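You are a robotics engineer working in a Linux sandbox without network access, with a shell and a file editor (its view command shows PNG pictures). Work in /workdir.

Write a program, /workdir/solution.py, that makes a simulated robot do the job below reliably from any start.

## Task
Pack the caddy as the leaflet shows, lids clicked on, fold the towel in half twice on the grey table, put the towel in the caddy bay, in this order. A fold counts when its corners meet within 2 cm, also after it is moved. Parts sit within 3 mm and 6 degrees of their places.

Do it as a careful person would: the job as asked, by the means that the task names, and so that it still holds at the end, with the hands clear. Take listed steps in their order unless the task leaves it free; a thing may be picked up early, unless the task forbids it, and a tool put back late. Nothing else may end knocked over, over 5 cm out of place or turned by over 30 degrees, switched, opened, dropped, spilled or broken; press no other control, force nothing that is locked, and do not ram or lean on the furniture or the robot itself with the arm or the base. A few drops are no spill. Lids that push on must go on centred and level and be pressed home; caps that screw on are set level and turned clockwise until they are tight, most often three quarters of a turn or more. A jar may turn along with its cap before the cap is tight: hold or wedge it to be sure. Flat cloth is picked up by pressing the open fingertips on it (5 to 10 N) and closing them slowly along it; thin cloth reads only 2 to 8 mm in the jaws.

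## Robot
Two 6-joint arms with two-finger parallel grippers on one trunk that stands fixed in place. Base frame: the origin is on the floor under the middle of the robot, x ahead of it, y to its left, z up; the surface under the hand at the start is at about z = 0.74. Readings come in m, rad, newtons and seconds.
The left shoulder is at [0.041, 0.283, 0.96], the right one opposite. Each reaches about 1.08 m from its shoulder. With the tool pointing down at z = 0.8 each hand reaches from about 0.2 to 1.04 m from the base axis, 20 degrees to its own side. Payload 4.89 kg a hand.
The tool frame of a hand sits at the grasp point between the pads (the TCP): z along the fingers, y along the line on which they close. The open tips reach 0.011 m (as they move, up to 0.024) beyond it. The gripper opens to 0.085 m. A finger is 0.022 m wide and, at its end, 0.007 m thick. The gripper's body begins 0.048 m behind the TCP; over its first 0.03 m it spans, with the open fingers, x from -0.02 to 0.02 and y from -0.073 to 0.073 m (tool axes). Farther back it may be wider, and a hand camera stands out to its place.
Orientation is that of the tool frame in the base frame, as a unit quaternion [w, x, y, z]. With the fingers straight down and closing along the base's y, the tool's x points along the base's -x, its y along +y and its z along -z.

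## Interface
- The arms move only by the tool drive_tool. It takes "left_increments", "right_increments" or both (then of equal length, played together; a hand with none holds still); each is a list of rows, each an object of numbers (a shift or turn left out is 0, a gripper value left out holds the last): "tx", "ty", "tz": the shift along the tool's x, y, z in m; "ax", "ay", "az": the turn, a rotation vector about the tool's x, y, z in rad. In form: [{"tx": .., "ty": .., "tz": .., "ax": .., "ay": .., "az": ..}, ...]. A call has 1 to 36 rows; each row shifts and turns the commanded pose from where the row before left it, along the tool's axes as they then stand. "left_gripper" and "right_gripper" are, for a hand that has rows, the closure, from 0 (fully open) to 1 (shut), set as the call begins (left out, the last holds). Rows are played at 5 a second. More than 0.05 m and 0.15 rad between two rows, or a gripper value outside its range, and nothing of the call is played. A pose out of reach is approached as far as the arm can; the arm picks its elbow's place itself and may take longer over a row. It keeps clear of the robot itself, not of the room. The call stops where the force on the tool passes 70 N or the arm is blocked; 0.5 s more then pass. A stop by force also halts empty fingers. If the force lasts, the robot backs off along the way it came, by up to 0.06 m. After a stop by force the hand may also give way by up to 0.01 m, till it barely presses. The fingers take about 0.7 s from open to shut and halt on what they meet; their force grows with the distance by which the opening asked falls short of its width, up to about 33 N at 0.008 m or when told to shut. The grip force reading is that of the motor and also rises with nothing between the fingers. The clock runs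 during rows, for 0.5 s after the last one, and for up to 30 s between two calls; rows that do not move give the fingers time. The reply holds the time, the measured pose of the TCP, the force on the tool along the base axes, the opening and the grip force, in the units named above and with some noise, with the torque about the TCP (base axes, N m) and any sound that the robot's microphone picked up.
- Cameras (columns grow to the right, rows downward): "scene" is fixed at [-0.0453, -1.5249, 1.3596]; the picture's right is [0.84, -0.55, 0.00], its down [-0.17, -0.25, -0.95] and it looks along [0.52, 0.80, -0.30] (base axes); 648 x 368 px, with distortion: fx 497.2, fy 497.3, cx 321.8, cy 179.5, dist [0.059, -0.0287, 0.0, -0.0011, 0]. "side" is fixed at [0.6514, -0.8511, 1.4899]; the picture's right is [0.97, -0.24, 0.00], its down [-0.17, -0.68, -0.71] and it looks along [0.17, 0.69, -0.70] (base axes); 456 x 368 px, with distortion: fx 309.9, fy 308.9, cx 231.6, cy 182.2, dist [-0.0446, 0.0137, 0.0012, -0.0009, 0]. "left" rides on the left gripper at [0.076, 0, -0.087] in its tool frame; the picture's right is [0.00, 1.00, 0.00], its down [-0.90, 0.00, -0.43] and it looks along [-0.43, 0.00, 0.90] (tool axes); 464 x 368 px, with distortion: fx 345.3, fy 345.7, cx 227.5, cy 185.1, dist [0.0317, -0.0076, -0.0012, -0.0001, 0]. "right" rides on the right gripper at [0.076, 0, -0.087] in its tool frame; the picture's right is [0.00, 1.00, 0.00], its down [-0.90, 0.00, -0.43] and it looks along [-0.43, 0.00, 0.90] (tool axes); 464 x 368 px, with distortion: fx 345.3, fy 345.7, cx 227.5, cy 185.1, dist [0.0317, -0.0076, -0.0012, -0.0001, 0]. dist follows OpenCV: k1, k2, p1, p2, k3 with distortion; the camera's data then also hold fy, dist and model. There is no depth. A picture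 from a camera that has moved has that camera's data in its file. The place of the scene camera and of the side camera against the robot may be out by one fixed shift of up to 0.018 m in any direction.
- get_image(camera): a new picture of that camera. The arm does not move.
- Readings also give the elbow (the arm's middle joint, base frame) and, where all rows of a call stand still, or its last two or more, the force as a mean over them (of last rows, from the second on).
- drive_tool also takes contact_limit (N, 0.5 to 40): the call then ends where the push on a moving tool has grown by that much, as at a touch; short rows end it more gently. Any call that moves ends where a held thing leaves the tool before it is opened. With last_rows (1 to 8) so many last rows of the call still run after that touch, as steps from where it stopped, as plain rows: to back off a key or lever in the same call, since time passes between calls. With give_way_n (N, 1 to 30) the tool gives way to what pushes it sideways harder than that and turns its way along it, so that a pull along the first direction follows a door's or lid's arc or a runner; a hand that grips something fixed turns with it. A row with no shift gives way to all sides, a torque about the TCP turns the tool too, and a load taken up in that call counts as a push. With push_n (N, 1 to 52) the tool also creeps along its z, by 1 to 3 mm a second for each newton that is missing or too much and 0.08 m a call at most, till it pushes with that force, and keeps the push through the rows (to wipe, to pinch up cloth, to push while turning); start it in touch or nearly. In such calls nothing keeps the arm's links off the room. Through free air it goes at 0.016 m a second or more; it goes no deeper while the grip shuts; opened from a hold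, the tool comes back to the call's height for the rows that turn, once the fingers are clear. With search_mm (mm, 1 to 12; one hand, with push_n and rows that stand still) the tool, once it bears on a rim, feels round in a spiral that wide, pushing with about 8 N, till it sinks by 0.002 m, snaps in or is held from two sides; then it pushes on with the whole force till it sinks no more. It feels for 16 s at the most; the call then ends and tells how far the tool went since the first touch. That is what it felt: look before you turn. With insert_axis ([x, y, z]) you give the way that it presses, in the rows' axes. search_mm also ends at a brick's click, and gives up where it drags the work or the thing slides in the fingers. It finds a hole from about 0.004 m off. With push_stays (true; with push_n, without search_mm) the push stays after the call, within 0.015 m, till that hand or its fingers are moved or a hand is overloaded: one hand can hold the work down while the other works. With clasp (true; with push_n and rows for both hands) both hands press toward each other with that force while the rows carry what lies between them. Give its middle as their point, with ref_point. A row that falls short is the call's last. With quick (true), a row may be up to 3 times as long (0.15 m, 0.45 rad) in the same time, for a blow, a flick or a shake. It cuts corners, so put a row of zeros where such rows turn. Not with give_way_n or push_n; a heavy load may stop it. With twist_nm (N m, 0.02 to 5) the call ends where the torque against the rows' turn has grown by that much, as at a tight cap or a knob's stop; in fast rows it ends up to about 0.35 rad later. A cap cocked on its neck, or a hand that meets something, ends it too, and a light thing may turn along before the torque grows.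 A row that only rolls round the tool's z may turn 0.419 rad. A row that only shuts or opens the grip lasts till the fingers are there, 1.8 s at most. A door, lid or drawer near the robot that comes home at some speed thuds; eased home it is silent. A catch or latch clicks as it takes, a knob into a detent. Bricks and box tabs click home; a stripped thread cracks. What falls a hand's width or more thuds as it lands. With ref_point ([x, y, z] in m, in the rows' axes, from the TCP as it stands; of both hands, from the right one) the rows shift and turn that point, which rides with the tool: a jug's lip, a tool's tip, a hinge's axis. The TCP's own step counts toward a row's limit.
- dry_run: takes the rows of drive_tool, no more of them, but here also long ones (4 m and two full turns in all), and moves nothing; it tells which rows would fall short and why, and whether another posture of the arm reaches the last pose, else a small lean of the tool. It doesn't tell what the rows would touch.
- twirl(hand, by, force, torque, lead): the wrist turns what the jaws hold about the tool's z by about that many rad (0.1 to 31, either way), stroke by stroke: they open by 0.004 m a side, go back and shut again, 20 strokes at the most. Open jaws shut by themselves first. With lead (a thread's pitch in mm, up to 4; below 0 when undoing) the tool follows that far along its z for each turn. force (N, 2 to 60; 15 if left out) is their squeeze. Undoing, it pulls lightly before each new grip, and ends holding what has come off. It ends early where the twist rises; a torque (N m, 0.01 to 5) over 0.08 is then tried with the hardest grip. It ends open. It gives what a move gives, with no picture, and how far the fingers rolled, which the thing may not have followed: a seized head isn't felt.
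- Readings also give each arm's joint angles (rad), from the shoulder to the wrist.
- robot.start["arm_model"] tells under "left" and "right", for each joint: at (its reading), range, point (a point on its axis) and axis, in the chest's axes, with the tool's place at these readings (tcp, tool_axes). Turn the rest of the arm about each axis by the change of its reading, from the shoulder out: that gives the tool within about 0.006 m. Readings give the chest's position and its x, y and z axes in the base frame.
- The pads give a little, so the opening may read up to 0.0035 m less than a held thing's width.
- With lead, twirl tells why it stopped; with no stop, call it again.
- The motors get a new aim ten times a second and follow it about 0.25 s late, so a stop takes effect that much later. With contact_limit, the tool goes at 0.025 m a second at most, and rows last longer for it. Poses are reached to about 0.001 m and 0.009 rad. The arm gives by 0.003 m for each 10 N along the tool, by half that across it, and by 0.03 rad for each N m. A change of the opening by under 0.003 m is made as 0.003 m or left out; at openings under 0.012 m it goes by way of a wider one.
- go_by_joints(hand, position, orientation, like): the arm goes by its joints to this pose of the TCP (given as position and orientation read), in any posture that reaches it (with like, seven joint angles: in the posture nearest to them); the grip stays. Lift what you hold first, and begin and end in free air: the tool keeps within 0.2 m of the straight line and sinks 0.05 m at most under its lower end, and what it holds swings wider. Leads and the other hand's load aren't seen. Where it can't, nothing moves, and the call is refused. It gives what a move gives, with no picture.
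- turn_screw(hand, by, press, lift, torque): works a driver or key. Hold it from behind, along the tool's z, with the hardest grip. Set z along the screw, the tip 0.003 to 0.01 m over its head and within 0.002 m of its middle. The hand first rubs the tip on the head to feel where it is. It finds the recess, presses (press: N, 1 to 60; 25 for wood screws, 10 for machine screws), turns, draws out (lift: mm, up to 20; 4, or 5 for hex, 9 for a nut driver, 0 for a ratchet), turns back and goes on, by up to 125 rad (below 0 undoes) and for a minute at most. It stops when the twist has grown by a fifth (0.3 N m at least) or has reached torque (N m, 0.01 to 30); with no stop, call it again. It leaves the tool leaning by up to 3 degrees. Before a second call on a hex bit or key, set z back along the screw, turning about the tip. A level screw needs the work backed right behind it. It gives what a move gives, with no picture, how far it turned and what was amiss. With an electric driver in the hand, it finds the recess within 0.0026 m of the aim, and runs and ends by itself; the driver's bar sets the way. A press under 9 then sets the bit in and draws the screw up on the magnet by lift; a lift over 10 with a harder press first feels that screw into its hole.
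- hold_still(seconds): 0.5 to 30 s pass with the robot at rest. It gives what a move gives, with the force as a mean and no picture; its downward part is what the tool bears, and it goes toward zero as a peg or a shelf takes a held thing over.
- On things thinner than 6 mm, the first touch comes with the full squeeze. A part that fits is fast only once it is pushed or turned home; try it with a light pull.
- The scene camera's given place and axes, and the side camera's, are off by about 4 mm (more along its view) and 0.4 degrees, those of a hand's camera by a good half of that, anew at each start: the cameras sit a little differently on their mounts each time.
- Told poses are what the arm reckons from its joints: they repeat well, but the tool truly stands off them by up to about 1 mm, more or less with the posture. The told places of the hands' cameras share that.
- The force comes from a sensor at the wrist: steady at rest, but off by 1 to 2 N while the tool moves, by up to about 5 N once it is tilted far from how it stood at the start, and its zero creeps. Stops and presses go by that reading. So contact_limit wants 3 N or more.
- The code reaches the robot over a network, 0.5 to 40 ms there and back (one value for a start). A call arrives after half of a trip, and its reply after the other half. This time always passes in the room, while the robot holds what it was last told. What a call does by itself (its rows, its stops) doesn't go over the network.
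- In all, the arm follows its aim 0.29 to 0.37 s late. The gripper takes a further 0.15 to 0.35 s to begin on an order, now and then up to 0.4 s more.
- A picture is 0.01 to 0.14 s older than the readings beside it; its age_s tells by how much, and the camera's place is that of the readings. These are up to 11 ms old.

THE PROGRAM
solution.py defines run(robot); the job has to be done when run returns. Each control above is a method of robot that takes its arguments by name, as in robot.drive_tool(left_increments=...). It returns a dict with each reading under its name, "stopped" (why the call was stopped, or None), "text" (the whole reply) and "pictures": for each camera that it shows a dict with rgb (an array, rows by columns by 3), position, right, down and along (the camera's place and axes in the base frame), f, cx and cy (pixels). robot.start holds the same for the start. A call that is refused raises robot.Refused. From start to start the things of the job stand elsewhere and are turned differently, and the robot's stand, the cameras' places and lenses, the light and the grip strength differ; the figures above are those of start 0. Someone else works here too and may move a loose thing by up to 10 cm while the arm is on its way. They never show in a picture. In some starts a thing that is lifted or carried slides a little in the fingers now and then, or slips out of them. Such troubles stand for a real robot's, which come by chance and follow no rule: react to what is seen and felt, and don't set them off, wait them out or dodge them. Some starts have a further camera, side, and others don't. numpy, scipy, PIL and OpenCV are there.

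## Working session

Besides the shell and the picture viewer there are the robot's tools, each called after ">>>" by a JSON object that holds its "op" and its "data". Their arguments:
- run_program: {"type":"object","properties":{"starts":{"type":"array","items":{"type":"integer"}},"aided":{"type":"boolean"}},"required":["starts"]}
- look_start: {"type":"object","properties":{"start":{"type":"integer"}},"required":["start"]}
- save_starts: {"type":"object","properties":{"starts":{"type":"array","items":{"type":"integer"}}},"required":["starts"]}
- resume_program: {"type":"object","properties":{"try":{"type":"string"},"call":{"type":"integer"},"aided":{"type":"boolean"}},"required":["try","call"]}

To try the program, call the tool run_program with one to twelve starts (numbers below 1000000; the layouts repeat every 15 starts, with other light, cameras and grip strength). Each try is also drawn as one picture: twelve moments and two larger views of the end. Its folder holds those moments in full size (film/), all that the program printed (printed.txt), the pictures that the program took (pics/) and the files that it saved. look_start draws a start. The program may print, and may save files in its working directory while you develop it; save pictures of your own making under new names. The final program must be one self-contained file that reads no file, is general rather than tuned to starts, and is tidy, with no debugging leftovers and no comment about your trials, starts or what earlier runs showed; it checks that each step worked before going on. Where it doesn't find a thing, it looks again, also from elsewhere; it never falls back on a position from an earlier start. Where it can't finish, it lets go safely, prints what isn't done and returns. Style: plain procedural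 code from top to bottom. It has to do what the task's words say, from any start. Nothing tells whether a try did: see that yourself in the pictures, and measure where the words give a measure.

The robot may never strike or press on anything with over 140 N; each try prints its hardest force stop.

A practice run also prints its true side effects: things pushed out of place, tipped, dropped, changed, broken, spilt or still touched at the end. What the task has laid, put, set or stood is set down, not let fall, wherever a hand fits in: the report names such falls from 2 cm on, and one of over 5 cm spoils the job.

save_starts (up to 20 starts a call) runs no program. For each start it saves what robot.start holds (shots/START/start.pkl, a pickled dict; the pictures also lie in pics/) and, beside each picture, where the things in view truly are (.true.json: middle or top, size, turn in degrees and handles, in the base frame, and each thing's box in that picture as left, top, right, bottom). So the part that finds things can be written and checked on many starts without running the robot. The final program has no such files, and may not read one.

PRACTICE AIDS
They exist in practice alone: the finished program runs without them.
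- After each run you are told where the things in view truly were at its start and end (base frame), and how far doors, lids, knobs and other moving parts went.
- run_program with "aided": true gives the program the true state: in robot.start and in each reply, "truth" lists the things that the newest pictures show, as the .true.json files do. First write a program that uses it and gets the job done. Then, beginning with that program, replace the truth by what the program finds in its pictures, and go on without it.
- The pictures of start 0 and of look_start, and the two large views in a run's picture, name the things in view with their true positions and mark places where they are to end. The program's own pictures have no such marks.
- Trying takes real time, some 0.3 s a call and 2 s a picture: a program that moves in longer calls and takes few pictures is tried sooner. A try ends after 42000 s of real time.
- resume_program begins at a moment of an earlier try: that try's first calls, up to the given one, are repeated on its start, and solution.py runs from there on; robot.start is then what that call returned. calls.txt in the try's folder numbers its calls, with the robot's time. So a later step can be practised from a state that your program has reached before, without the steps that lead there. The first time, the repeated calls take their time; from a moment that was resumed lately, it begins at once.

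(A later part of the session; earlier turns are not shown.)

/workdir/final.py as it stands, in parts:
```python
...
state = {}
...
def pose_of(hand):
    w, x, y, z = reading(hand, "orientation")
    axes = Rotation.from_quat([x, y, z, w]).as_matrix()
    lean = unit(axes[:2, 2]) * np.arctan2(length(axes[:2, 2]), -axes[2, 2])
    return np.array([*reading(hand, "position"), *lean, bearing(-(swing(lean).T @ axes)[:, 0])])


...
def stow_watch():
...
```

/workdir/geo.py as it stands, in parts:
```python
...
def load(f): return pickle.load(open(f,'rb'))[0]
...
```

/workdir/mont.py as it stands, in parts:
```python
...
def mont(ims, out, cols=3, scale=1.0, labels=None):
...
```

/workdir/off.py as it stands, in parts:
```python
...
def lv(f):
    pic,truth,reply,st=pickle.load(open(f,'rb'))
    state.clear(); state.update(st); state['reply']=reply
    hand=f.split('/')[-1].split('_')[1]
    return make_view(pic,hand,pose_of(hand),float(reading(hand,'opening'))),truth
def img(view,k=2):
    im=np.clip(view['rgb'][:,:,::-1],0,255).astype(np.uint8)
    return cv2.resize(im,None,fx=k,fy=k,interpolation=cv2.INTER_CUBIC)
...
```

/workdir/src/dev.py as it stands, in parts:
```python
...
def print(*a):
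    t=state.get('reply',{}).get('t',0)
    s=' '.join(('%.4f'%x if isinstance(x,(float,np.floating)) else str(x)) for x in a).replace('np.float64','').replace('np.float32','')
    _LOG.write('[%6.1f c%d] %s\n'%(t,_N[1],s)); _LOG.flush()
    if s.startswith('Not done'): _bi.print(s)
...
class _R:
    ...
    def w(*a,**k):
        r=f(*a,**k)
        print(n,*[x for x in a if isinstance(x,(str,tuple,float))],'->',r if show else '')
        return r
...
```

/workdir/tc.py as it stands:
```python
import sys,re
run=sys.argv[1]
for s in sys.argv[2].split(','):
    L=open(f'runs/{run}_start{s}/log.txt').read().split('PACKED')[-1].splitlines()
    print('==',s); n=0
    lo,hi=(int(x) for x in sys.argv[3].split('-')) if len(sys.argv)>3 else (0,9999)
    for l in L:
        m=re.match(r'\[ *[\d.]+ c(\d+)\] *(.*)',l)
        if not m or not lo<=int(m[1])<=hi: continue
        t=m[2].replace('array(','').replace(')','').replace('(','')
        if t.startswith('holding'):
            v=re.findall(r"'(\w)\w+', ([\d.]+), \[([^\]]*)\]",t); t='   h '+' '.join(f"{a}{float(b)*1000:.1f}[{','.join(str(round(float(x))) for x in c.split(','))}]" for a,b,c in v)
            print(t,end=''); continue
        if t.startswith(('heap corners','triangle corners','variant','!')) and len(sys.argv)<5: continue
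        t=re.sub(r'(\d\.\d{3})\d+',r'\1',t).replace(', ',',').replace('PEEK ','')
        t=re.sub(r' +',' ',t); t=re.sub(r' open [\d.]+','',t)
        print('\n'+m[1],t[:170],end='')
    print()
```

```bash
cd /workdir && sed '/PACKED/,$d' runs/015_start46/log.txt | grep -v "stops so far: 1, the hardest at 70 N'\]" | sed -n '1,60p' | cut -c1-260 | grep -n "" | sed -n '18,50p'; sed -n '80,95p' runs/015_start46/calls.txt | cut -c1-200; ls runs/015_start46 | sed -n '18,32p'
```

```text
18:[ 136.1 c88] pick ('bottle', 'green') -> True
19:[ 139.8 c89]    ! move<carry<stow_bottle ['stops so far: 1, the hardest at 70 N', 'stopped in row 13 (right hand): the force on the tool passed its limit at 70 N (the readings are from after the stop); the commanded pose is now the measured one']
20:[ 139.8 c89] Trying again: a move was stopped: stopped in row 13 (right hand): the force on the tool passed its limit at 70 N (the readings are from after the stop); the commanded pose is now the measured one
21:[ 154.6 c96] find_caddy -> [ 0.7283 -0.4139 -0.0724]
22:[ 163.3 c101] sight ('bottle', 'green') -> [ 0.7315 -0.3943  0.    ]
23:[ 172.2 c107] pick ('bottle', 'green') -> True
24:[ 176.8 c109] track [ 0.     -0.0002 -0.0004] 85 0.9765
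25:[ 182.1 c111] bottle short 0.0002 [ 0.7 -0.6  0.6]
26:[ 184.4 c114] bottle off [-0.0016 -0.0003] 0.4369
27:[ 193.2 c119] sight ('bottle', 'yellow') -> [ 1.0149 -0.2958  0.    ]
28:[ 200.6 c124] pick ('bottle', 'yellow') -> True
29:[ 205.6 c126] track [0.0002 0.0002 0.0002] 36 1.0000
30:[ 211.0 c128] bottle short 0.0004 [ 0.9 -1.4  1.2]
31:[ 213.5 c131] bottle off [ 0.0017 -0.0004] 0.4821
32:[ 221.1 c136] sight ('bottle', 'orange') -> [ 0.9678 -0.0284  0.    ]
33:[ 230.3 c142] pick ('bottle', 'orange') -> True
34:[ 245.3 c145] track [0. 0. 0.] 10 0.0000
35:[ 250.7 c147] bottle short 0.0019 [ 1.  -1.1  1.4]
36:[ 253.0 c150] bottle off [0.0008 0.0004] 0.5182
37:[ 263.1 c156] sight ('bottle', 'red') -> [1.0684 0.0441 0.    ]
38:[ 268.8 c159] pick ('bottle', 'red') -> False
39:[ 294.6 c167] sight ('bottle', 'red') -> [ 0.7298 -0.4046  0.    ]
40:[ 300.5 c170] pick ('bottle', 'red') -> True
41:[ 305.8 c172] track [ 0.      0.0002 -0.001 ] 18 1.0000
42:[ 311.2 c174] bottle short 0.0002 [-0.1 -0.4 -0.1]
43:[ 313.5 c177] bottle off [-0.0008 -0.001 ] 0.3600
44:[ 323.0 c182] sight ('lid', 'red') -> [ 0.6874 -0.1762  0.    ]
45:[ 329.0 c185] pick ('lid', 'red') -> True
46:[ 333.5 c187] track [ 0.      0.0001 -0.0016] 19 0.8947
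47:[ 338.0 c189] lid touch -0.0113 [0.  0.  0.3]
48:[ 339.8 c190] lid push -0.0127 [-1.9 -1.1 15.9]
49:[ 349.6 c196] sight ('lid', 'yellow') -> [ 0.8673 -0.1329  0.    ]
50:[ 358.2 c202] pick ('lid', 'yellow') -> True
80 120.7 s get_image
81 127.0 s drive_tool
82 127.0 s get_image
83 128.6 s drive_tool
84 130.9 s drive_tool
85 131.9 s drive_tool
86 133.0 s drive_tool
87 134.0 s drive_tool
88 136.1 s drive_tool
89 139.8 s drive_tool
90 148.0 s drive_tool
91 149.6 s drive_tool
92 150.9 s drive_tool
93 151.9 s drive_tool
94 152.8 s drive_tool
95 154.6 s drive_tool
078_left_locate.pkl
080_right_locate.pkl
082_right_pick.pkl
096_right_search_for.pkl
097_left_locate.pkl
099_right_locate.pkl
101_right_pick.pkl
109_right_stow_bottle.pkl
114_right_stow_bottle.pkl
115_left_locate.pkl
117_right_locate.pkl
119_right_pick.pkl
126_right_stow_bottle.pkl
131_right_stow_bottle.pkl
132_left_locate.pkl
```

```bash
cd /workdir && cat off.py mont.py; grep -n "c31[0-9]\|c3[2-5][0-9]" runs/015_start40/log.txt | cut -c1-200; ls runs/015_start40 | grep -E "^3[0-5]"
```

```text
import pickle,cv2,numpy as np,glob,sys
np.set_printoptions(precision=4,suppress=True,linewidth=200)
exec(open('/workdir/final.py').read())
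from mont import mont
def lv(f):
    pic,truth,reply,st=pickle.load(open(f,'rb'))
    state.clear(); state.update(st); state['reply']=reply
    hand=f.split('/')[-1].split('_')[1]
    return make_view(pic,hand,pose_of(hand),float(reading(hand,'opening'))),truth
def img(view,k=2):
    im=np.clip(view['rgb'][:,:,::-1],0,255).astype(np.uint8)
    return cv2.resize(im,None,fx=k,fy=k,interpolation=cv2.INTER_CUBIC)
def dots(im,px,col=(0,255,255),k=2,r=1):
    for p in np.reshape(px,(-1,2)):
        if np.isfinite(p).all() and np.abs(p).max()<5000: cv2.circle(im,tuple(np.round(((p+.5)*k-.5)*8).astype(int)),r*8,col,-1,shift=3)
def tr(truth,name): return [t for t in truth if name in t['name']]
import sys, cv2, numpy as np
def mont(ims, out, cols=3, scale=1.0, labels=None):
    ims=[cv2.imread(i) if isinstance(i,str) else i for i in ims]
    ims=[cv2.resize(i,None,fx=scale,fy=scale,interpolation=cv2.INTER_CUBIC if scale>1 else cv2.INTER_AREA) for i in ims]
    ims=[cv2.cvtColor(i,cv2.COLOR_GRAY2BGR) if i.ndim==2 else i for i in ims]
    h=max(i.shape[0] for i in ims); w=max(i.shape[1] for i in ims)
    rows=(len(ims)+cols-1)//cols
    M=np.zeros((rows*h,cols*w,3),np.uint8)
    for k,i in enumerate(ims):
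        i=i.copy()
        if labels: cv2.putText(i,str(labels[k]),(4,14),cv2.FONT_HERSHEY_SIMPLEX,0.5,(0,255,255),1,cv2.LINE_AA)
        M[k//cols*h:k//cols*h+i.shape[0],k%cols*w:k%cols*w+i.shape[1]]=i
    cv2.imwrite(out,M)
if __name__=='__main__':
    f=sys.argv[4:]
    mont(f,sys.argv[1],int(sys.argv[2]),float(sys.argv[3]),[ '/'.join(x.split('/')[-3::2]) for x in f])
83:[ 555.9 c314] sight ('stopwatch', 'black') -> [ 0.7305 -0.3411 -1.8828]
84:[ 560.5 c317] Trying again: the fingers met something at the black stopwatch
85:[ 563.9 c320] find_caddy -> None
86:[ 565.9 c322] find_caddy -> [ 0.73   -0.3414 -0.0149]
87:[ 570.3 c326] sight ('stopwatch', 'black') -> [ 0.7242 -0.3606  1.2564]
88:[ 575.6 c329] pick ('stopwatch', 'black') -> True
89:[ 579.6 c330]    ! move<carry<stow_watch ['stopped in row 17 (right hand): the held thing left the tool; the commanded pose is now the measured one']
90:[ 579.6 c330] Trying again: what the hand held slipped out of the fingers
91:[ 584.4 c333] find_caddy -> None
92:[ 586.3 c335] find_caddy -> [ 0.7303 -0.341  -0.0155]
93:[ 613.0 c351] Trying again: can't find the stopwatch
94:[ 615.9 c354] find_caddy -> None
95:[ 617.8 c356] find_caddy -> [ 0.7301 -0.3409 -0.0156]
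96:[ 617.8 c356] GAVE UP gave up after several tries
97:[ 617.8 c356] PACKED
98:[ 617.8 c356] variant 1 {'spreads': 3, 'pat1': False, 'bite2': 0.03, 'tilt2': 30, 'offset': 0.06, 'tilt3': 55} middle 0.0380
99:[ 620.7 c359] PEEK survey [[841, 455, 3], [896, 293, 3], [783, 316, 38], [610, 401, 3]] d [171, 155, 237, 121, 306, 196] open 0.4200 top 56 tips []
100:[ 620.7 c359] near corners [0.6107 0.403 ] [0.679 0.275] 0.1451 area 0.4408
101:[ 620.7 c359] heap corners [(array([0.7873, 0.2168]), 106, (0.24)), (array([0.9239, 0.299 ]), 90, (0.18)), (array([0.843, 0.457]), 38, (0.97)), (array([0.608 , 0.4035]), 86, (0.14))]
300_right_search_for.pkl
302_right_pick.pkl
314_right_pick.pkl
320_right_search_for.pkl
322_right_search_for.pkl
324_right_search_for.pkl
326_right_pick.pkl
333_right_search_for.pkl
335_right_search_for.pkl
337_right_search_for.pkl
339_right_search_for.pkl
341_right_search_for.pkl
343_right_search_for.pkl
345_right_search_for.pkl
347_right_search_for.pkl
349_right_search_for.pkl
351_right_search_for.pkl
354_right_search_for.pkl
356_right_search_for.pkl
358_left_survey.pkl
359_left_survey.png
```

```bash
cd /workdir && cat > t_c.py <<'E'
from off import *
fs=['runs/015_start40/314_right_pick.pkl','runs/015_start40/326_right_pick.pkl','runs/015_start40/333_right_search_for.pkl','runs/015_start46/080_right_locate.pkl','runs/015_start46/082_right_pick.pkl','runs/015_start46/096_right_search_for.pkl']
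ims=[]
for f in fs:
    v,t=lv(f); ims.append(img(v,1)[::-1,::-1].copy())
    print(f,[(x['name'],x.get('middle'),x.get('turned')) for x in t if 'watch' in x['name'] or '46' in f and ('bottle' in x['name'] or 'caddy' in x['name'])], pose_of('right'))
    print(state['loose'])
mont(ims,'v/a.png',3,1.3)
E
python3 t_c.py; sed -n '14,18p' runs/015_start46/log.txt; grep "c30[0-9]" runs/015_start40/log.txt
```

```text
runs/015_start40/314_right_pick.pkl [('black stopwatch', None, None)] [ 0.7294 -0.3397  0.8215 -0.0026 -0.0036 -0.3093]
{('stopwatch', 'black'): array([ 0.73  , -0.34  , -1.8797])}
runs/015_start40/326_right_pick.pkl [('black stopwatch', None, None)] [ 0.724  -0.3581  0.8216  0.0006  0.0039 -0.3214]
{('stopwatch', 'black'): array([ 0.7242, -0.3598,  1.2523])}
runs/015_start40/333_right_search_for.pkl [('black stopwatch', None, None)] [ 0.7298 -0.3519  1.1     0.004  -0.002   0.002 ]
{('stopwatch', 'black'): array([ 0.7242, -0.3606,  1.2564])}
runs/015_start46/080_right_locate.pkl [('training caddy', None, None), ('caddy divider', None, None), ('caddy divider', None, None), ('caddy divider', None, None), ('black stopwatch', None, None), ('sports bottle', None, None), ('sports bottle', None, None), ('sports bottle', None, None), ('sports bottle', None, None), ('bottle lid', None, None), ('bottle lid', None, None), ('bottle lid', None, None), ('bottle lid', None, None), ('caddy bay', None, None)] [ 0.7401 -0.1612  1.1812  0.1763  0.0016 -0.004 ]
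{}
runs/015_start46/082_right_pick.pkl [('training caddy', None, None), ('caddy divider', None, None), ('caddy divider', None, None), ('caddy divider', None, None), ('black stopwatch', None, None), ('sports bottle', None, None), ('sports bottle', None, None), ('sports bottle', None, None), ('sports bottle', None, None), ('bottle lid', None, None), ('bottle lid', None, None), ('bottle lid', None, None), ('bottle lid', None, None), ('caddy bay', None, None)] [0.7533 0.0233 0.9346 0.     0.     0.4046]
{('bottle', 'red'): array([1.0698, 0.0484, 0.    ]), ('bottle', 'yellow'): array([ 1.0172, -0.296 ,  0.    ]), ('bottle', 'green'): array([0.7538, 0.0227, 0.    ]), ('bottle', 'orange'): array([ 0.9685, -0.0283,  0.    ]), ('lid', 'red'): array([ 0.688 , -0.1789,  0.    ]), ('lid', 'yellow'): array([ 0.8685, -0.1331,  0.    ]), ('lid', 'orange'): array([ 0.8305, -0.2185,  0.    ])}
runs/015_start46/096_right_search_for.pkl [('training caddy', None, None), ('caddy divider', None, None), ('caddy divider', None, None), ('caddy divider', None, None), ('black stopwatch', None, None), ('sports bottle', None, None), ('sports bottle', None, None), ('sports bottle', None, None), ('sports bottle', None, None), ('bottle lid', None, None), ('bottle lid', None, None), ('bottle lid', None, None), ('bottle lid', None, None), ('caddy bay', None, None)] [ 0.7268 -0.427   1.0997 -0.     -0.006  -0.004 ]
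{('bottle', 'red'): array([1.0698, 0.0484, 0.    ]), ('bottle', 'yellow'): array([ 1.0172, -0.296 ,  0.    ]), ('bottle', 'orange'): array([ 0.9685, -0.0283,  0.    ]), ('lid', 'red'): array([ 0.688 , -0.1789,  0.    ]), ('lid', 'yellow'): array([ 0.8685, -0.1331,  0.    ]), ('lid', 'orange'): array([ 0.8305, -0.2185,  0.    ]), ('bottle', 'green'): array([ 0.73 , -0.396,  0.   ])}
[ 105.2 c69] track [-0.0005  0.0004  0.0005] 59 0.9661
[ 112.5 c74] divider at (0, 0) [  0.719   -0.0271 -11.9613] [ 0.2 -2.5  0.7]
[ 115.4 c75] divider short -0.0006 [ 1.  -0.9  1.4]
[ 127.0 c82] sight ('bottle', 'green') -> [0.7539 0.0235 0.    ]
[ 136.1 c88] pick ('bottle', 'green') -> True
[ 531.1 c302] sight ('stopwatch', 'black') -> [ 0.9686 -0.4171 -1.9438]
[ 539.6 c308] pick ('stopwatch', 'black') -> False
```

View /workdir/v/a.png

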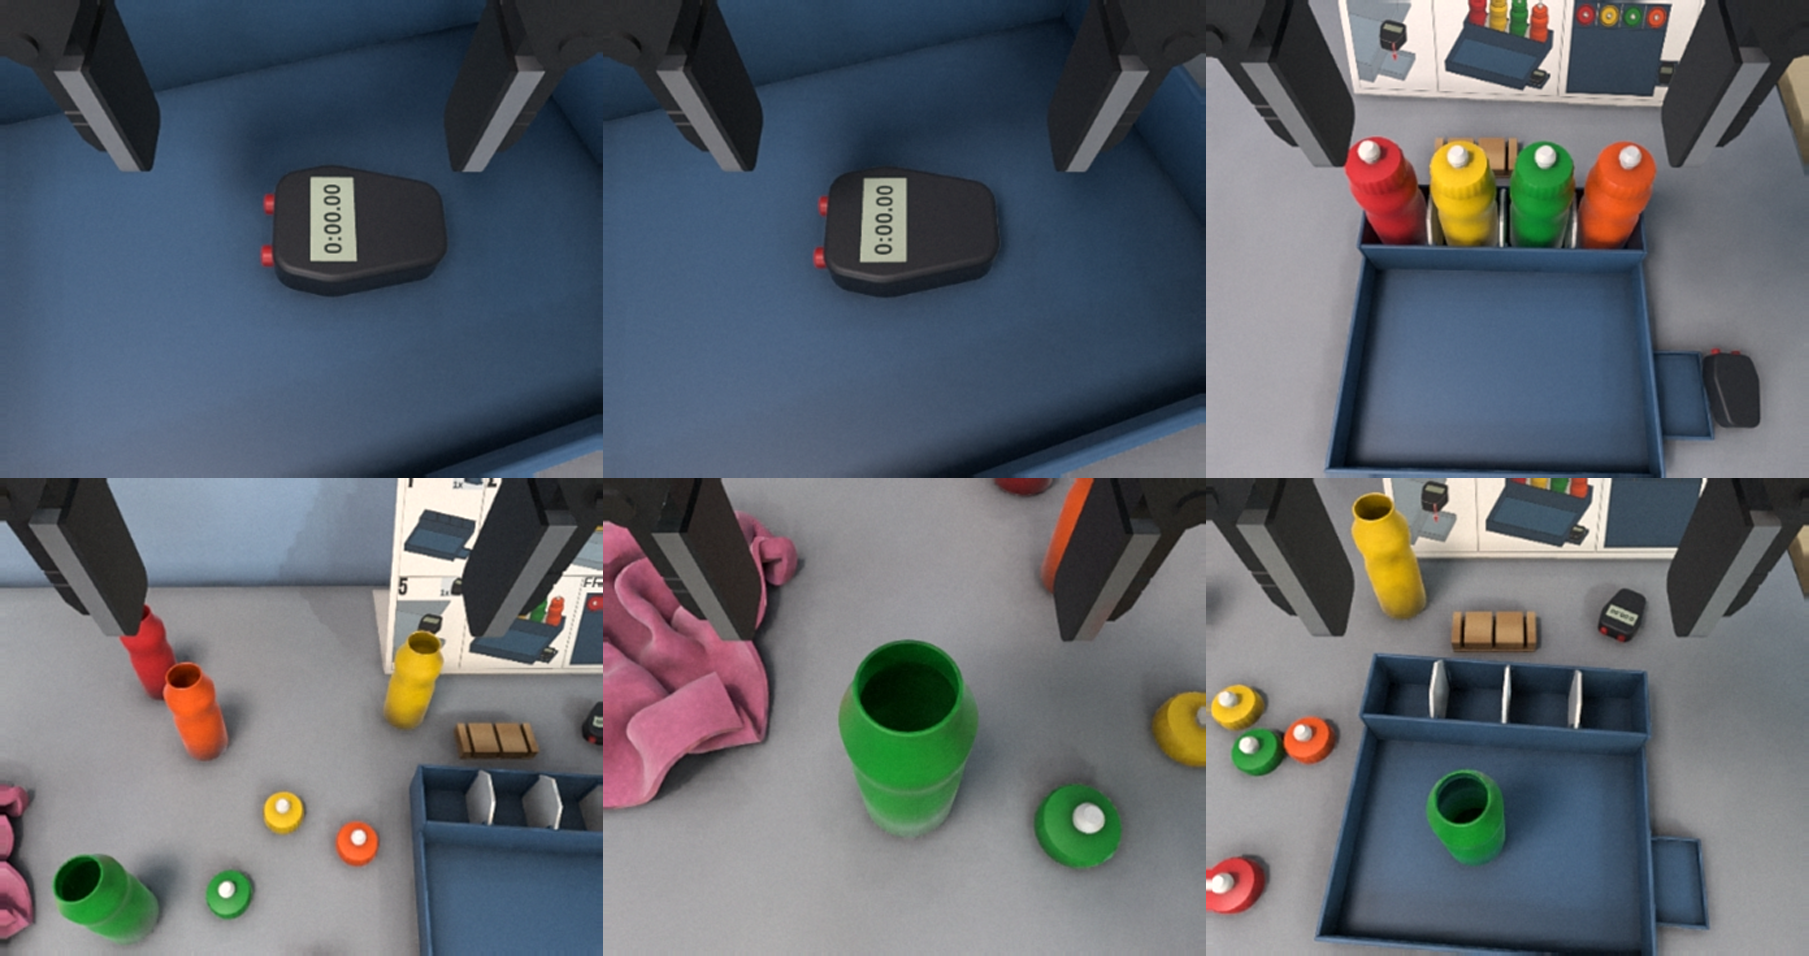

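```bash
cd /workdir && python3 mont.py v/a.png 4 0.95 $(for s in 36 37 39 40 43 44 47 42; do ls runs/015_start$s/*right_farletgo.png; done) $(for s in 38 41 45 46; do ls runs/015_start$s/*right_farletgo.png; done)
```

```text
(no output)
```

View /workdir/v/a.png

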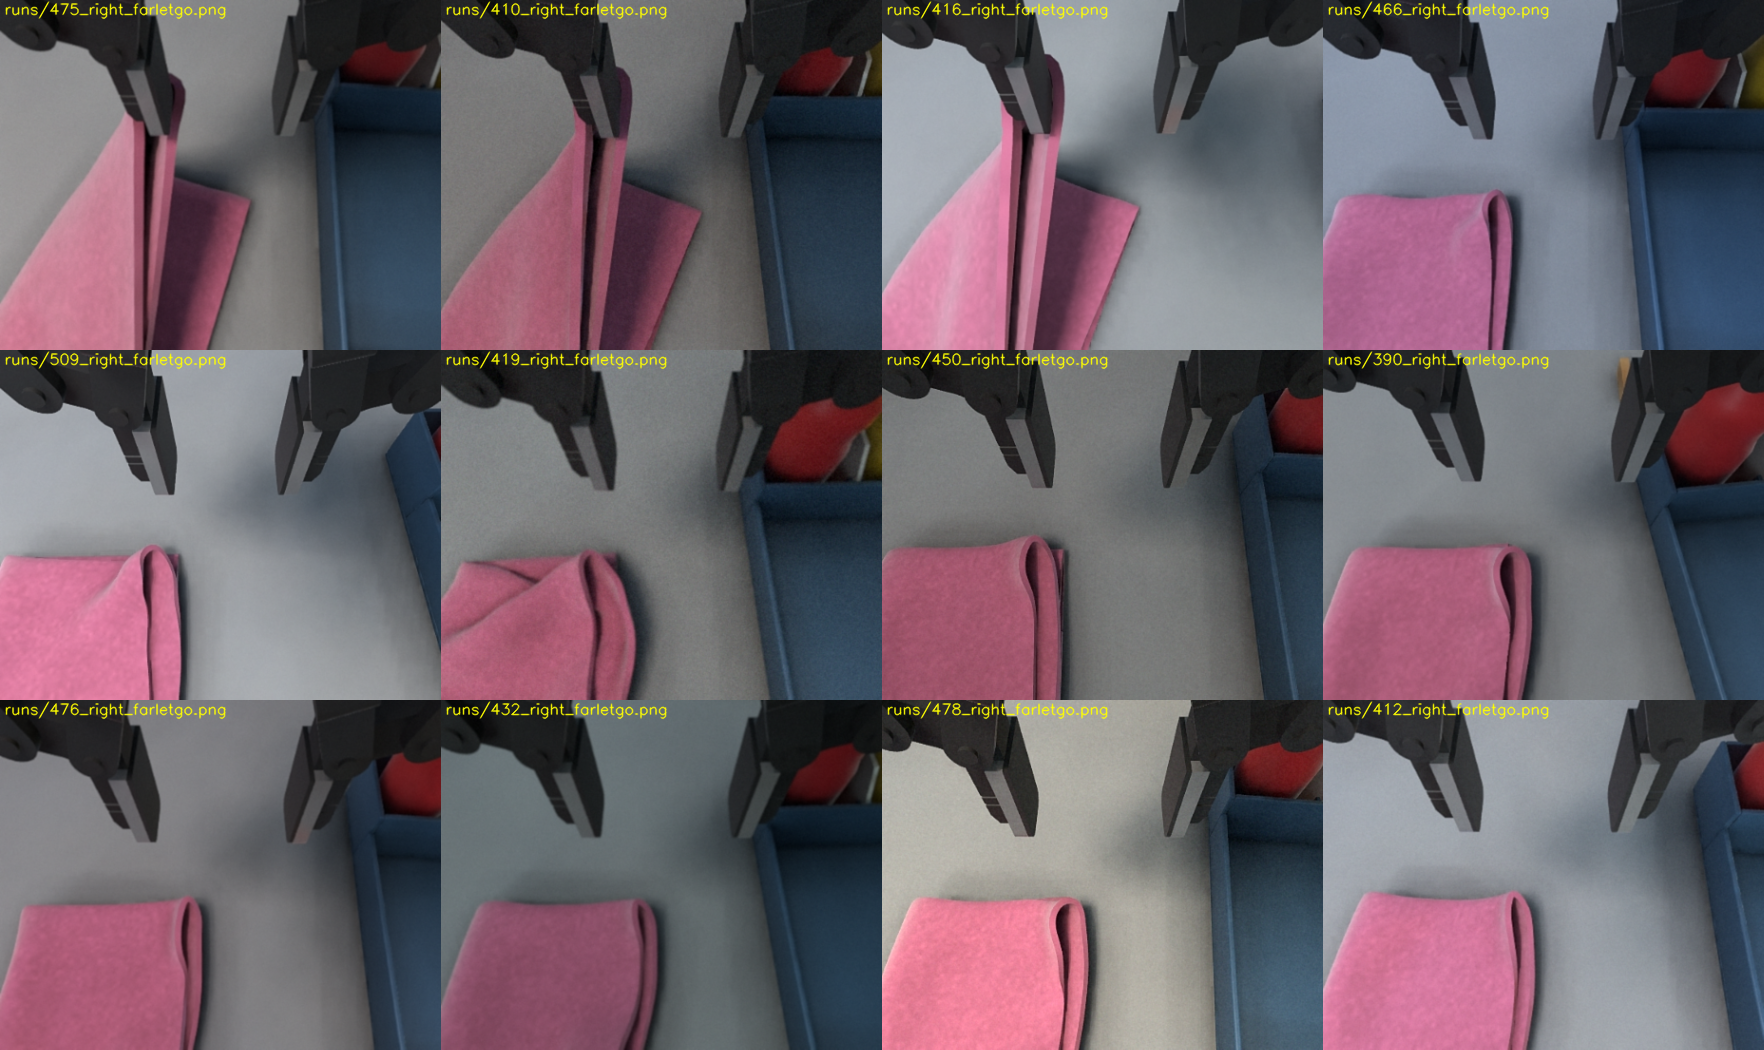

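```bash
cd /workdir && for s in 36 37 39 40 43 44 47 42 38 41 45 46; do echo "== $s $(grep -h variant runs/015_start$s/log.txt | grep -o "'bite2.*'offset")"; python3 tc.py 015 $s | sed -n '/ fold1 /,/far let go/p' | grep -E "pressed|pinched|close|over" | sed -E 's/\[\[.*\]\] d.*tips/ tips/' | cut -c1-170 | tr '\n' ' '; echo; done; python3 mont.py v/a.png 4 0.95 $(for s in 38 40 41 42 43 44 46 47; do ls runs/015_start$s/*right_fold2.png; done) $(for s in 43 44 38 41; do ls runs/015_start$s/*right_fold1.png; done)
```

```text
== 36 'bite2': 0.03, 'tilt2': 15, 'offset
461 close look [-0.500 -1.271] 463 pressed 0.008 [0.4 0.2 2.6] 469 pinched  tips [[606,177,23],[762,179,6]]   h l5.0[1,1,0] r3.6[0,2,6]   h l4.3[0,1,1] r3.3[0,-1,0] 471 over  tips [[606,-38,33],[763,-48,21]] 
== 37 'bite2': 0.03, 'tilt2': 30, 'offset
396 close look [-0.500 -2.491 ] 398 pressed 0.006 [-0.1 -0.3 2.4] 404 pinched  tips [[610,125,23],[765,129,5]]   h r2.7[-1,2,5] l4.8[7,-5,-2]   h r2.4[-4,-1,2] l4.4[9,-5,-2] 406 over  tips [[610,-87,33],[767,-97,20]] 
== 39 'bite2': 0.03, 'tilt2': 15, 'offset
402 close look [-0.501 -2.788] 404 pressed 0.006 [1.2 0.5 2.7] 410 pinched  tips [[607,123,23],[760,126,5]]   h l5.3[0,-1,2] r4.0[1,1,6]   h l4.8[2,-1,3] r3.2[-1,0,1] 412 over  tips [[605,-89,33],[764,-99,20]] 
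== 40 'bite2': 0.03, 'tilt2': 30, 'offset
452 close look [ 0.164 -1.718] 454 pressed 0.007 [0.3 0.6 3.7] 460 pinched  tips [[601,143,23],[756,146,7]]   h r3.6[0,2,6] l5.2[1,-2,0]   h r2.9[-2,0,2] l5.2[1,-2,0] 462 over  tips [[601,-69,33],[755,-78,22]] 
== 43 'bite2': 0.03, 'tilt2': 30, 'offset
495 close look [ 0.499 -0.596] 497 pressed 0.006 [-0.3 -0.6 1.4] 503 pinched  tips [[611,127,24],[766,132,5]]   h r3.2[-2,1,6] l6.0[-2,2,-4]   h r2.8[-1,0,-1] l5.5[-1,2,-3] 505 over  tips [[612,-84,32],[765,-97,21]] 
== 44 'bite2': 0.03, 'tilt2': 15, 'offset
405 close look [ 0.499 -2.288] 407 pressed 0.008 [-0.4 0.8 2.6] 413 pinched  tips [[603,177,23],[758,181,7]]   h r6.5[-1,1,4] l4.7[1,-1,-3]   h r2.9[-2,0,2] l4.7[3,0,-2] 415 over  tips [[604,-34,33],[759,-45,21]] 
== 47 'bite2': 0.03, 'tilt2': 15, 'offset
436 close look [ 0.5 -3.465] 438 pressed 0.006 [-0.1 -0.7 2.7] 444 pinched  tips [[608,125,23],[767,125,6]]   h r2.6[1,1,6] l5.3[-2,1,-1]   h r2.6[0,-1,0] l5.0[-1,1,-1] 446 over  tips [[609,-89,33],[764,-100,21]] 
== 42 'bite2': 0.04, 'tilt2': 15, 'offset
376 close look [ 0.499 -1.788] 378 pressed 0.006 [-1.7 -0.9 2.3] 384 pinched  tips [[603,130,23],[758,124,4]]   h r11.2[0,-1,5] l4.9[1,4,-1]   h r11.2[-2,-1,1] l4.9[1,4,0] 386 over  tips [[603,-81,33],[758,-82,22]] 
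== 38 'bite2': 0.04, 'tilt2': 15, 'offset
462 close look [-0.5 -2. ] 464 pressed 0.007 [0.6 1. 3.9] 470 pinched  tips [[604,127,23],[758,120,5]]   h r11.2[0,2,3] l4.7[-1,0,-2]   h r10.4[-2,1,2] l4.7[0,1,-2] 472 over  tips [[604,-84,33],[760,-86,23]] 
== 41 'bite2': 0.04, 'tilt2': 15, 'offset
418 close look [ 0.498 -1.387] 420 pressed 0.009 [0.4 1.1 2.4] 426 pinched  tips [[603,181,23],[760,175,6]]   h l5.0[0,0,4] r8.3[1,2,4]   h l4.7[1,0,4] r7.9[-1,1,3] 428 over  tips [[604,-29,33],[760,-30,23]] 
== 45 'bite2': 0.04, 'tilt2': 15, 'offset
464 close look [-0.500 -3.893] 466 pressed 0.007 [-1.2 -0.6 2.3] 472 pinched  tips [[604,128,23],[757,119,4]]   h l5.2[-2,-3,0] r10.4[-1,-1,4]   h l5.2[-2,-3,1] r9.9[-1,-1,1] 474 over  tips [[603,-86,33],[756,-86,22]] 
== 46 'bite2': 0.04, 'tilt2': 30, 'offset
398 close look [ 0.499 -2.740] 400 pressed 0.006 [ 0.4 -0.2 2.8] 406 pinched  tips [[608,124,23],[762,117,4]]   h r9.3[0,2,5] l5.1[-1,-1,0]   h r8.1[0,-1,4] l4.8[0,-1,1] 408 over  tips [[608,-89,33],[766,-90,22]] 
```

View /workdir/v/a.png

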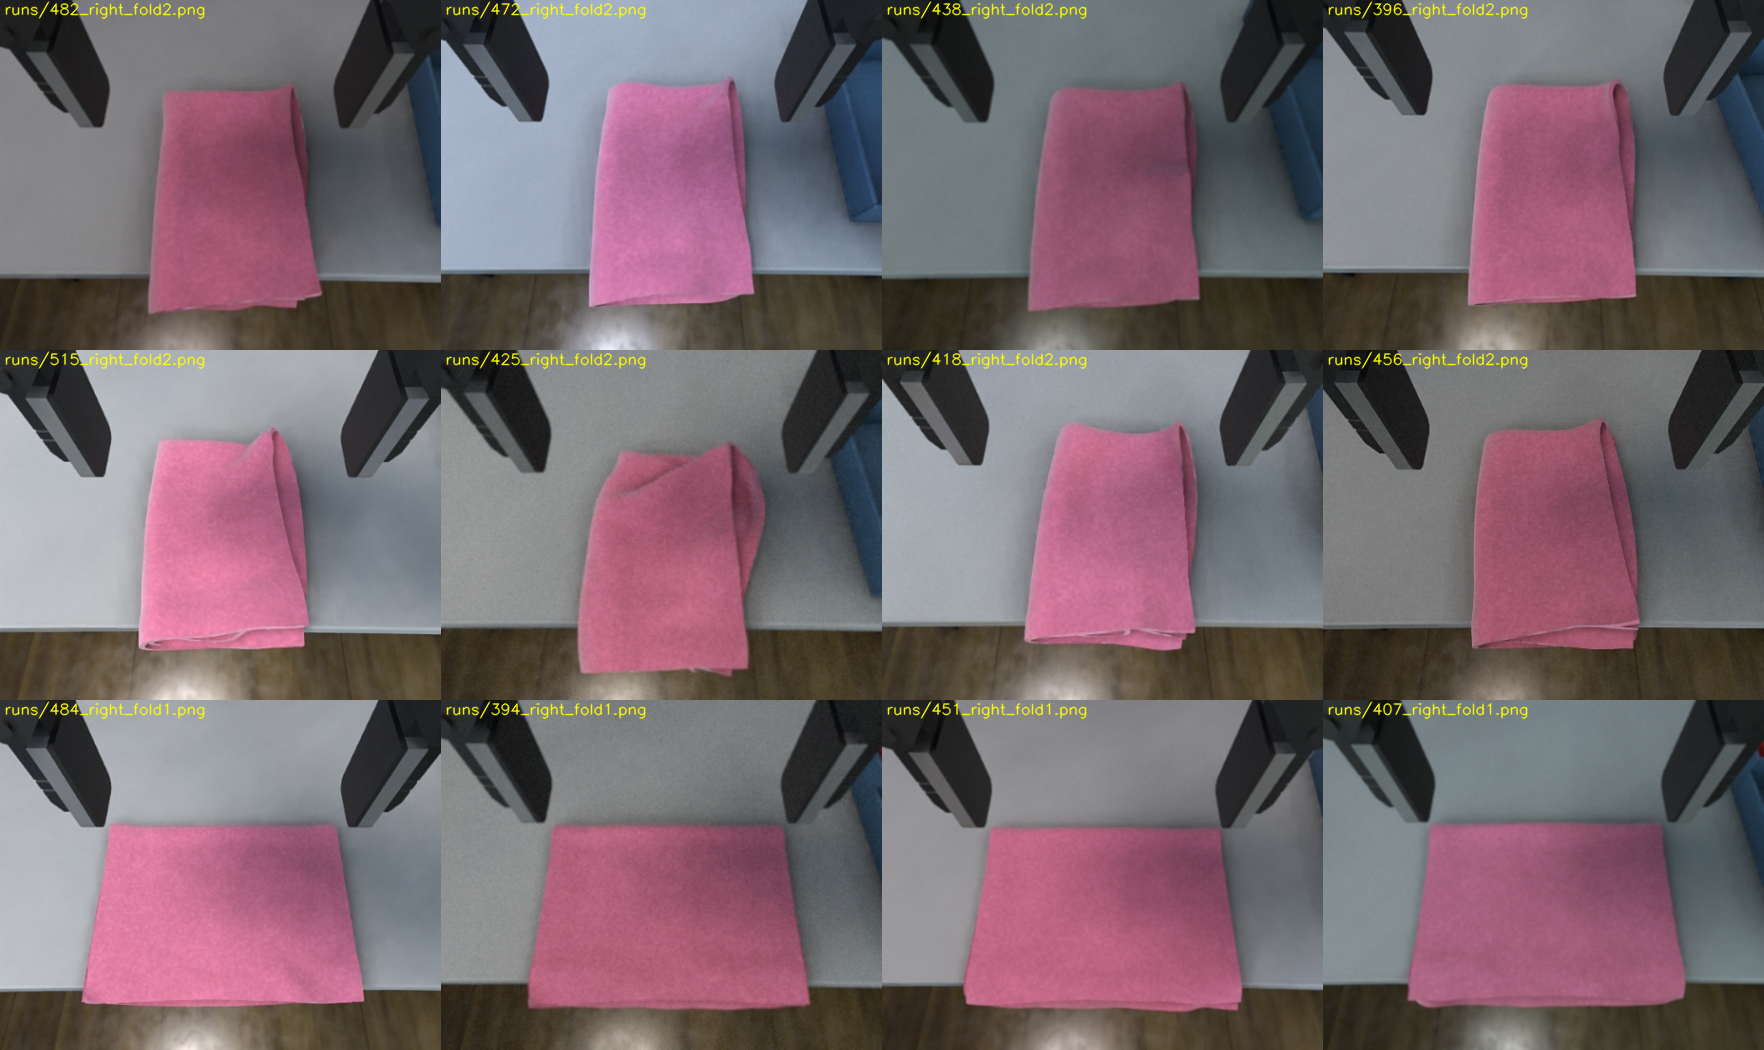

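```bash
cd /workdir && cat > t_acc.py <<'E'
import pickle,glob,sys,numpy as np,re
np.set_printoptions(precision=1,suppress=True,linewidth=200)
def offs(truth):
    g=lambda n:[t for t in truth if t['name']==n]
    bay=g('caddy bay'); cad=g('training caddy'); div=g('caddy divider')
    if not bay or not cad: return None
    a=np.radians(cad[0]['turned_deg']+90) if 'turned_deg' in cad[0] else None
    return bay,cad,div
f=sorted(glob.glob('runs/015_start41/*stow_watch.pkl'))[-1]
print(pickle.load(open(f,'rb'))[1][:8])
E
python3 t_acc.py; grep -E "bottle off|lid touch|lid push|lid top|lid press|sight" runs/015_start41/log.txt | cut -c1-120
```

```text
[{'name': 'training caddy', 'centre': [0.777, -0.335, 0.77], 'size': [0.331, 0.262, 0.06], 'yaw': -88.0, 'tilt': 0, 'foot_top_z': [0.74, 0.8]}, {'name': 'caddy divider', 'centre': [0.869, -0.236, 0.782], 'size': [0.003, 0.063, 0.076], 'yaw': -88.0, 'tilt': 0, 'foot_top_z': [0.744, 0.82]}, {'name': 'caddy divider', 'centre': [0.871, -0.304, 0.782], 'size': [0.003, 0.063, 0.076], 'yaw': -88.0, 'tilt': 0, 'foot_top_z': [0.744, 0.82]}, {'name': 'caddy divider', 'centre': [0.873, -0.372, 0.782], 'size': [0.003, 0.063, 0.076], 'yaw': -88.0, 'tilt': 0, 'foot_top_z': [0.744, 0.82]}, {'name': 'black stopwatch', 'centre': [0.723, -0.473, 0.754], 'size': [0.049, 0.064, 0.02], 'yaw': -88.0, 'tilt': 0, 'foot_top_z': [0.744, 0.764]}, {'name': 'sports bottle', 'centre': [0.869, -0.202, 0.814], 'size': [0.056, 0.056, 0.14], 'yaw': -73.0, 'tilt': 0, 'foot_top_z': [0.744, 0.884]}, {'name': 'sports bottle', 'centre': [0.869, -0.269, 0.814], 'size': [0.056, 0.056, 0.14], 'yaw': -175.0, 'tilt': 0, 'foot_top_z': [0.744, 0.884]}, {'name': 'sports bottle', 'centre': [0.874, -0.339, 0.814], 'size': [0.056, 0.056, 0.14], 'yaw': -104.0, 'tilt': 0, 'foot_top_z':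 [0.744, 0.884]}]
[ 142.6 c84] sight ('bottle', 'yellow') -> [0.6616 0.0512 0.    ]
[ 170.7 c98] bottle off [-0.0006  0.0015] 0.4653
[ 179.3 c103] sight ('bottle', 'green') -> [0.8311 0.045  0.    ]
[ 207.0 c115] bottle off [-0.0003  0.002 ] 0.5098
[ 219.6 c125] bottle off [ 0.0005 -0.0001] 0.5294
[ 227.0 c130] sight ('bottle', 'red') -> [ 0.9771 -0.1116  0.    ]
[ 248.3 c143] bottle off [0.0011 0.0003] 0.4259
[ 255.3 c148] sight ('bottle', 'orange') -> [0.9635 0.1201 0.    ]
[ 287.7 c162] bottle off [ 0.0006 -0.0023] 0.4747
[ 303.2 c175] bottle off [ 0.0011 -0.0015] 0.5200
[ 317.8 c187] bottle off [ 0.0023 -0.0021] 0.5743
[ 327.4 c192] sight ('lid', 'yellow') -> [ 0.7884 -0.0931  0.    ]
[ 346.2 c202] lid touch -0.0106 [-0.5  0.9  2.2]
[ 348.1 c203] lid push -0.0118 [-3.1  0.7 15.3]
[ 359.0 c209] sight ('lid', 'green') -> [0.6934 0.1845 0.    ]
[ 385.5 c223] lid touch -0.0105 [0.4 0.9 2.1]
[ 387.4 c224] lid push -0.0122 [-1.2  0.  15.7]
[ 396.6 c230] sight ('lid', 'orange') -> [ 0.8789 -0.0537  0.    ]
[ 419.8 c242] lid touch -0.0105 [0.1 0.8 1.1]
[ 421.8 c243] lid push -0.0109 [-1.2  1.  15.7]
[ 427.2 c247] lid top 0.0022 [-0.6 -0.2  1. ]
[ 430.4 c248] lid press 25 0.0005 [-2.6  1.5 25.2]
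[ 442.0 c256] sight ('lid', 'red') -> [0.8452 0.1811 0.    ]
[ 466.7 c269] sight ('lid', 'red') -> [0.8068 0.0152 0.    ]
[ 485.5 c279] lid touch -0.0105 [0.2 0.8 2.4]
[ 487.4 c280] lid push -0.0107 [-1.4  0.5 15.4]
[ 492.6 c284] lid top 0.0021 [0.  0.1 1.3]
[ 494.9 c285] lid press 25 0.0014 [-3.7 -0.7 24.6]
[ 498.0 c286] lid press 40 0.0006 [-6.1  0.  38.6]
[ 507.6 c292] sight ('stopwatch', 'black') -> [ 0.8869 -0.5865  0.3378]
[ 529.7 c308] sight ('stopwatch', 'black') -> [ 0.8663 -0.5765  0.3278]
[ 547.5 c320] sight ('stopwatch', 'black') -> [ 0.7237 -0.4729  0.0392]
```

```bash
cd /workdir && cat > t_acc.py <<'E'
import pickle,glob,sys,numpy as np,re
np.set_printoptions(precision=1,suppress=True,linewidth=200)
def offs(truth):
    g=lambda n:[t for t in truth if t['name']==n]
    div=g('caddy divider'); bay=g('caddy bay'); cad=g('training caddy')
    if len(div)<3 or not cad: return None
    D=np.array([d['centre'][:2] for d in div]); D=D[np.argsort(-D[:,1])]
    if np.abs(np.linalg.norm(np.diff(D,axis=0),axis=1)-0.068).max()>0.004: return None
    a=np.radians(cad[0]['yaw']+90); ex=np.array([np.cos(a),np.sin(a)]); ey=np.array([-ex[1],ex[0]])
    c=np.array(cad[0]['centre'][:2])+0.0948*ex+0.0275*ey
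    out=np.full((4,2),np.nan)
    for b in g('sports bottle'):
        p=np.array(b['centre'][:2])-(D.mean(0)+c)/2; q=np.array([p@ex,p@ey]); k=int(round(1.5-q[1]/0.068))
        if 0<=k<4 and abs(q[0])<0.01: out[k]=(q-[0,(1.5-k)*0.068])*1000
    return out,(D.mean(0)-c)@np.c_[ex,ey]*1000
A=[];B=[];M=[];C=[]
for run in sys.argv[1].split(','):
  for d in sorted(glob.glob(f'runs/{run}_start*')):
    fs=sorted(glob.glob(d+'/*.pkl')); lid=[i for i,f in enumerate(fs) if 'click_lid' in f]; w=[f for f in fs if 'stow_watch' in f]
    if not lid or not w: continue
    pre=None
    for f in fs[lid[0]::-1][:4]:
        r=offs(pickle.load(open(f,'rb'))[1] or [])
        if r and np.isfinite(r[0]).all(): pre=r[0]; break
    _,t,_,st=pickle.load(open(w[-1],'rb')); r=offs(t or [])
    if pre is None or r is None: continue
    m=np.array([st['mouth'].get(c,[np.nan]*2) for c in st['order']])*1000
    print(d[5:],'pre',pre.ravel(),'end',r[0].ravel(),'|end|',np.linalg.norm(r[0],axis=1),'err',(m-pre).ravel())
    A.append(pre);B.append(r[0]);M.append(m);C.append(r[1])
A,B,M=map(np.array,(A,B,M))
print('div-c',np.mean(C,0),np.std(C,0))
for n,X in (('pre',A),('end',B),('end-pre',B-A),('meas-pre',M-A)): print(n,np.nanmean(X,0).ravel(),np.nanstd(X,0).ravel())
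print('over 3:',(np.linalg.norm(B,axis=2)>3).mean(),(np.linalg.norm(A,axis=2)>3).mean())
E
python3 t_acc.py 014,015
```

```text
014_start24 pre [ 2.1  1.2  1.9  0.2  1.8  1.2  1.6 -0.8] end [ 2.6  1.2  1.4 -0.8  1.3  0.2  1.1 -0.8] |end| [2.9 1.6 1.3 1.3] err [-1.4 -0.1 -1.   0.1 -0.7 -0.5 -0.5  0.1]
014_start25 pre [ 1.6 -0.7  0.8  1.3  1.  -1.7  0.1  1.2] end [ 0.1  0.3  0.3  1.3  1.5 -1.7 -1.4  1.2] |end| [0.3 1.3 2.3 1.8] err [-2.3 -0.1 -1.5  0.2 -1.   0.4 -1.3 -0.5]
014_start26 pre [-1.2 -1.6  0.5  0.3  1.1  0.2  1.7 -0.9] end [-0.2 -1.7 -1.5  1.3  0.1  0.2  2.7 -0.9] |end| [1.7 2.  0.3 2.8] err [ 0.3  0.7 -1.4  0.9 -1.3  0.7 -0.3  0.9]
014_start27 pre [ 1.3 -0.8  0.2  0.8 -0.1  0.3 -0.5 -0.1] end [ 0.4  0.3 -0.7  1.9 -0.1  0.3 -1.4  1. ] |end| [0.5 2.  0.4 1.7] err [-1.8  0.4 -1.1  0.4 -0.5 -0.8 -0.1  0.5]
014_start28 pre [ 0.6 -0.7 -0.6  0.3  0.2 -0.8  0.1  0.2] end [ 2.6 -1.8 -0.6 -0.7 -0.8 -1.7  1.1 -0.8] |end| [3.1 0.9 1.9 1.3] err [-1.   0.2 -0.6 -0.3 -0.3 -0.   0.2 -0.1]
014_start30 pre [ 0.2  0.5  1.6 -1.7  1.4  0.9  0.6 -0.5] end [ 1.  -0.4  1.2 -1.7  1.   1.9 -0.7 -0.7] |end| [1.1 2.1 2.1 1. ] err [-1.   0.2 -0.7  0.6 -0.6  0.7 -0.5 -0.2]
014_start31 pre [ 2.1 -1.5  2.7  0.4  2.4  1.2  2.1  1. ] end [ 1.6 -1.6  3.2  0.4  0.9  1.1  1.7 -0. ] |end| [2.2 3.2 1.4 1.7] err [-2.1  0.3 -1.8 -0.  -1.8  0.4 -1.3 -0.4]
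014_start32 pre [ 2.5  0.   3.3 -1.1  1.1 -1.4  1.7 -0.5] end [ 1.4  0.6  2.3 -0.5  1.1 -1.8  2.8 -0.8] |end| [1.6 2.3 2.1 2.9] err [-1.9  0.9 -2.   0.7 -1.3  0.2 -0.6  0.4]
014_start33 pre [ 0.6 -1.4 -0.8  0.5  0.6 -0.6 -0.  -1.7] end [-1.3 -0.3 -0.6  1.6  0.9  0.6  0.5 -1.5] |end| [1.4 1.8 1.1 1.6] err [-0.9  0.8 -0.3  0.3  0.4  0.9  0.1  0.7]
014_start35 pre [ 1.4 -0.6  0.4 -0.6  0.4  0.4  1.4  1.4] end [ 0.4 -0.6  2.4  0.4  1.4  0.4  1.4  1.4] |end| [0.7 2.5 1.5 2. ] err [-2.3 -0.8 -0.5  0.4 -0.4 -0.3 -0.7 -0.2]
015_start36 pre [-0.8  1.8 -1.   0.6 -0.2  0.5  1.5  0.4] end [ 0.4  1.4 -0.9  1.1 -0.1  1.   0.6  0.9] |end| [1.4 1.4 1.  1.1] err [ 0.9 -1.2 -0.2 -0.4 -0.4 -0.7 -0.7  0.3]
015_start37 pre [-0.6  0.2  0.4  0.2  1.4  1.2  0.4  0.2] end [-0.7  0.2  0.3  0.2 -0.7  1.2  0.3  0.2] |end| [0.8 0.4 1.4 0.4] err [-0.6 -0.6 -1.  -0.1 -1.7 -0.6 -1.1 -0.4]
015_start38 pre [ 0.2 -0.5  1.9  0.5  1.6  0.3 -1.6 -1.1] end [ 0.6  0.5  1.4  0.4  0.2 -0.8 -1.1 -1.1] |end| [0.8 1.4 0.8 1.5] err [ 0.3  0.6 -0.5  0.2 -1.2 -0.7 -0.   0.3]
015_start39 pre [-0.4 -0.1  0.5  0.9  0.3 -0.1  1.  -1.1] end [-0.4  0.9  0.5  1.9  0.3  0.9  3.1 -0.1] |end| [1.  2.  1.  3.1] err [-0.6  0.2 -0.6 -0.2 -0.4 -0.4  1.7 -0.7]
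015_start41 pre [ 1.   0.1 -0.3  1.1  1.2 -1.   0.8 -2. ] end [ 1.7  0.1 -0.7  1.1  1.9 -1.   2.4 -3. ] |end| [1.7 1.3 2.1 3.9] err [ 0.1  0.2 -0.2  0.3 -0.7  0.8  1.4 -0.1]
015_start42 pre [ 3.4 -0.2  0.9 -1.5  1.   1.   0.6  0.6] end [ 1.4  0.6 -0.8  0.5  0.2  1.   1.1  1.5] |end| [1.5 0.9 1.  1.9] err [-2.1  1.3 -1.2  1.  -1.1  0.1 -0.5  0.3]
015_start43 pre [ 0.1  0.4 -0.   1.4 -0.3 -0.6  1.6 -0.6] end [ 1.1 -0.1  1.   0.9 -0.2 -0.1  0.6 -0.1] |end| [1.1 1.3 0.3 0.6] err [-0.1 -0.4 -0.2  0.  -0.5  0.3 -0.3 -0.3]
015_start44 pre [-0.2 -0.7  1.4 -0.8  0.  -1.8  0.7 -0.8] end [-1.2 -0.6  1.4 -0.8  0.1 -0.8  0.7 -0.8] |end| [1.3 1.6 0.8 1.1] err [-0.  -0.2 -0.9  0.1 -0.5  0.6 -1.   0.3]
015_start46 pre [ 1.1 -1.3  2.8 -1.3 -0.5 -0.7  1.3 -0.7] end [ 1.1 -1.3  1.7 -0.4 -0.6  0.3  1.2  0.3] |end| [1.6 1.8 0.6 1.2] err [-1.9  0.2 -1.1  0.9 -1.1  0.4 -0.4  1.1]
015_start47 pre [ 1.8 -1.5  2.4  0.3  0.2 -1.  -0.1 -0.2] end [ 1.7 -0.5  2.4  0.3  0.2 -1.  -0.1 -0.2] |end| [1.8 2.4 1.  0.2] err [-0.8  0.7 -0.9  0.3 -0.5  0.6 -0.7  0.1]
div-c [-0.1 -0.1] [0.6 0.5]
pre [ 0.8 -0.4  0.9  0.1  0.7 -0.1  0.8 -0.3] [1.2 0.9 1.2 0.9 0.8 1.  0.9 0.9]
end [ 0.7 -0.1  0.7  0.4  0.4  0.   0.8 -0.2] [1.1 0.9 1.3 1.  0.8 1.1 1.3 1.1]
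end-pre [-0.1  0.2 -0.3  0.3 -0.3  0.1  0.1  0.1] [1.1 0.7 0.9 0.7 0.8 0.7 0.9 0.6]
meas-pre [-1.   0.2 -0.9  0.3 -0.8  0.1 -0.3  0.1] [1.  0.6 0.5 0.4 0.5 0.6 0.8 0.5]
over 3: 0.05 0.0375
```

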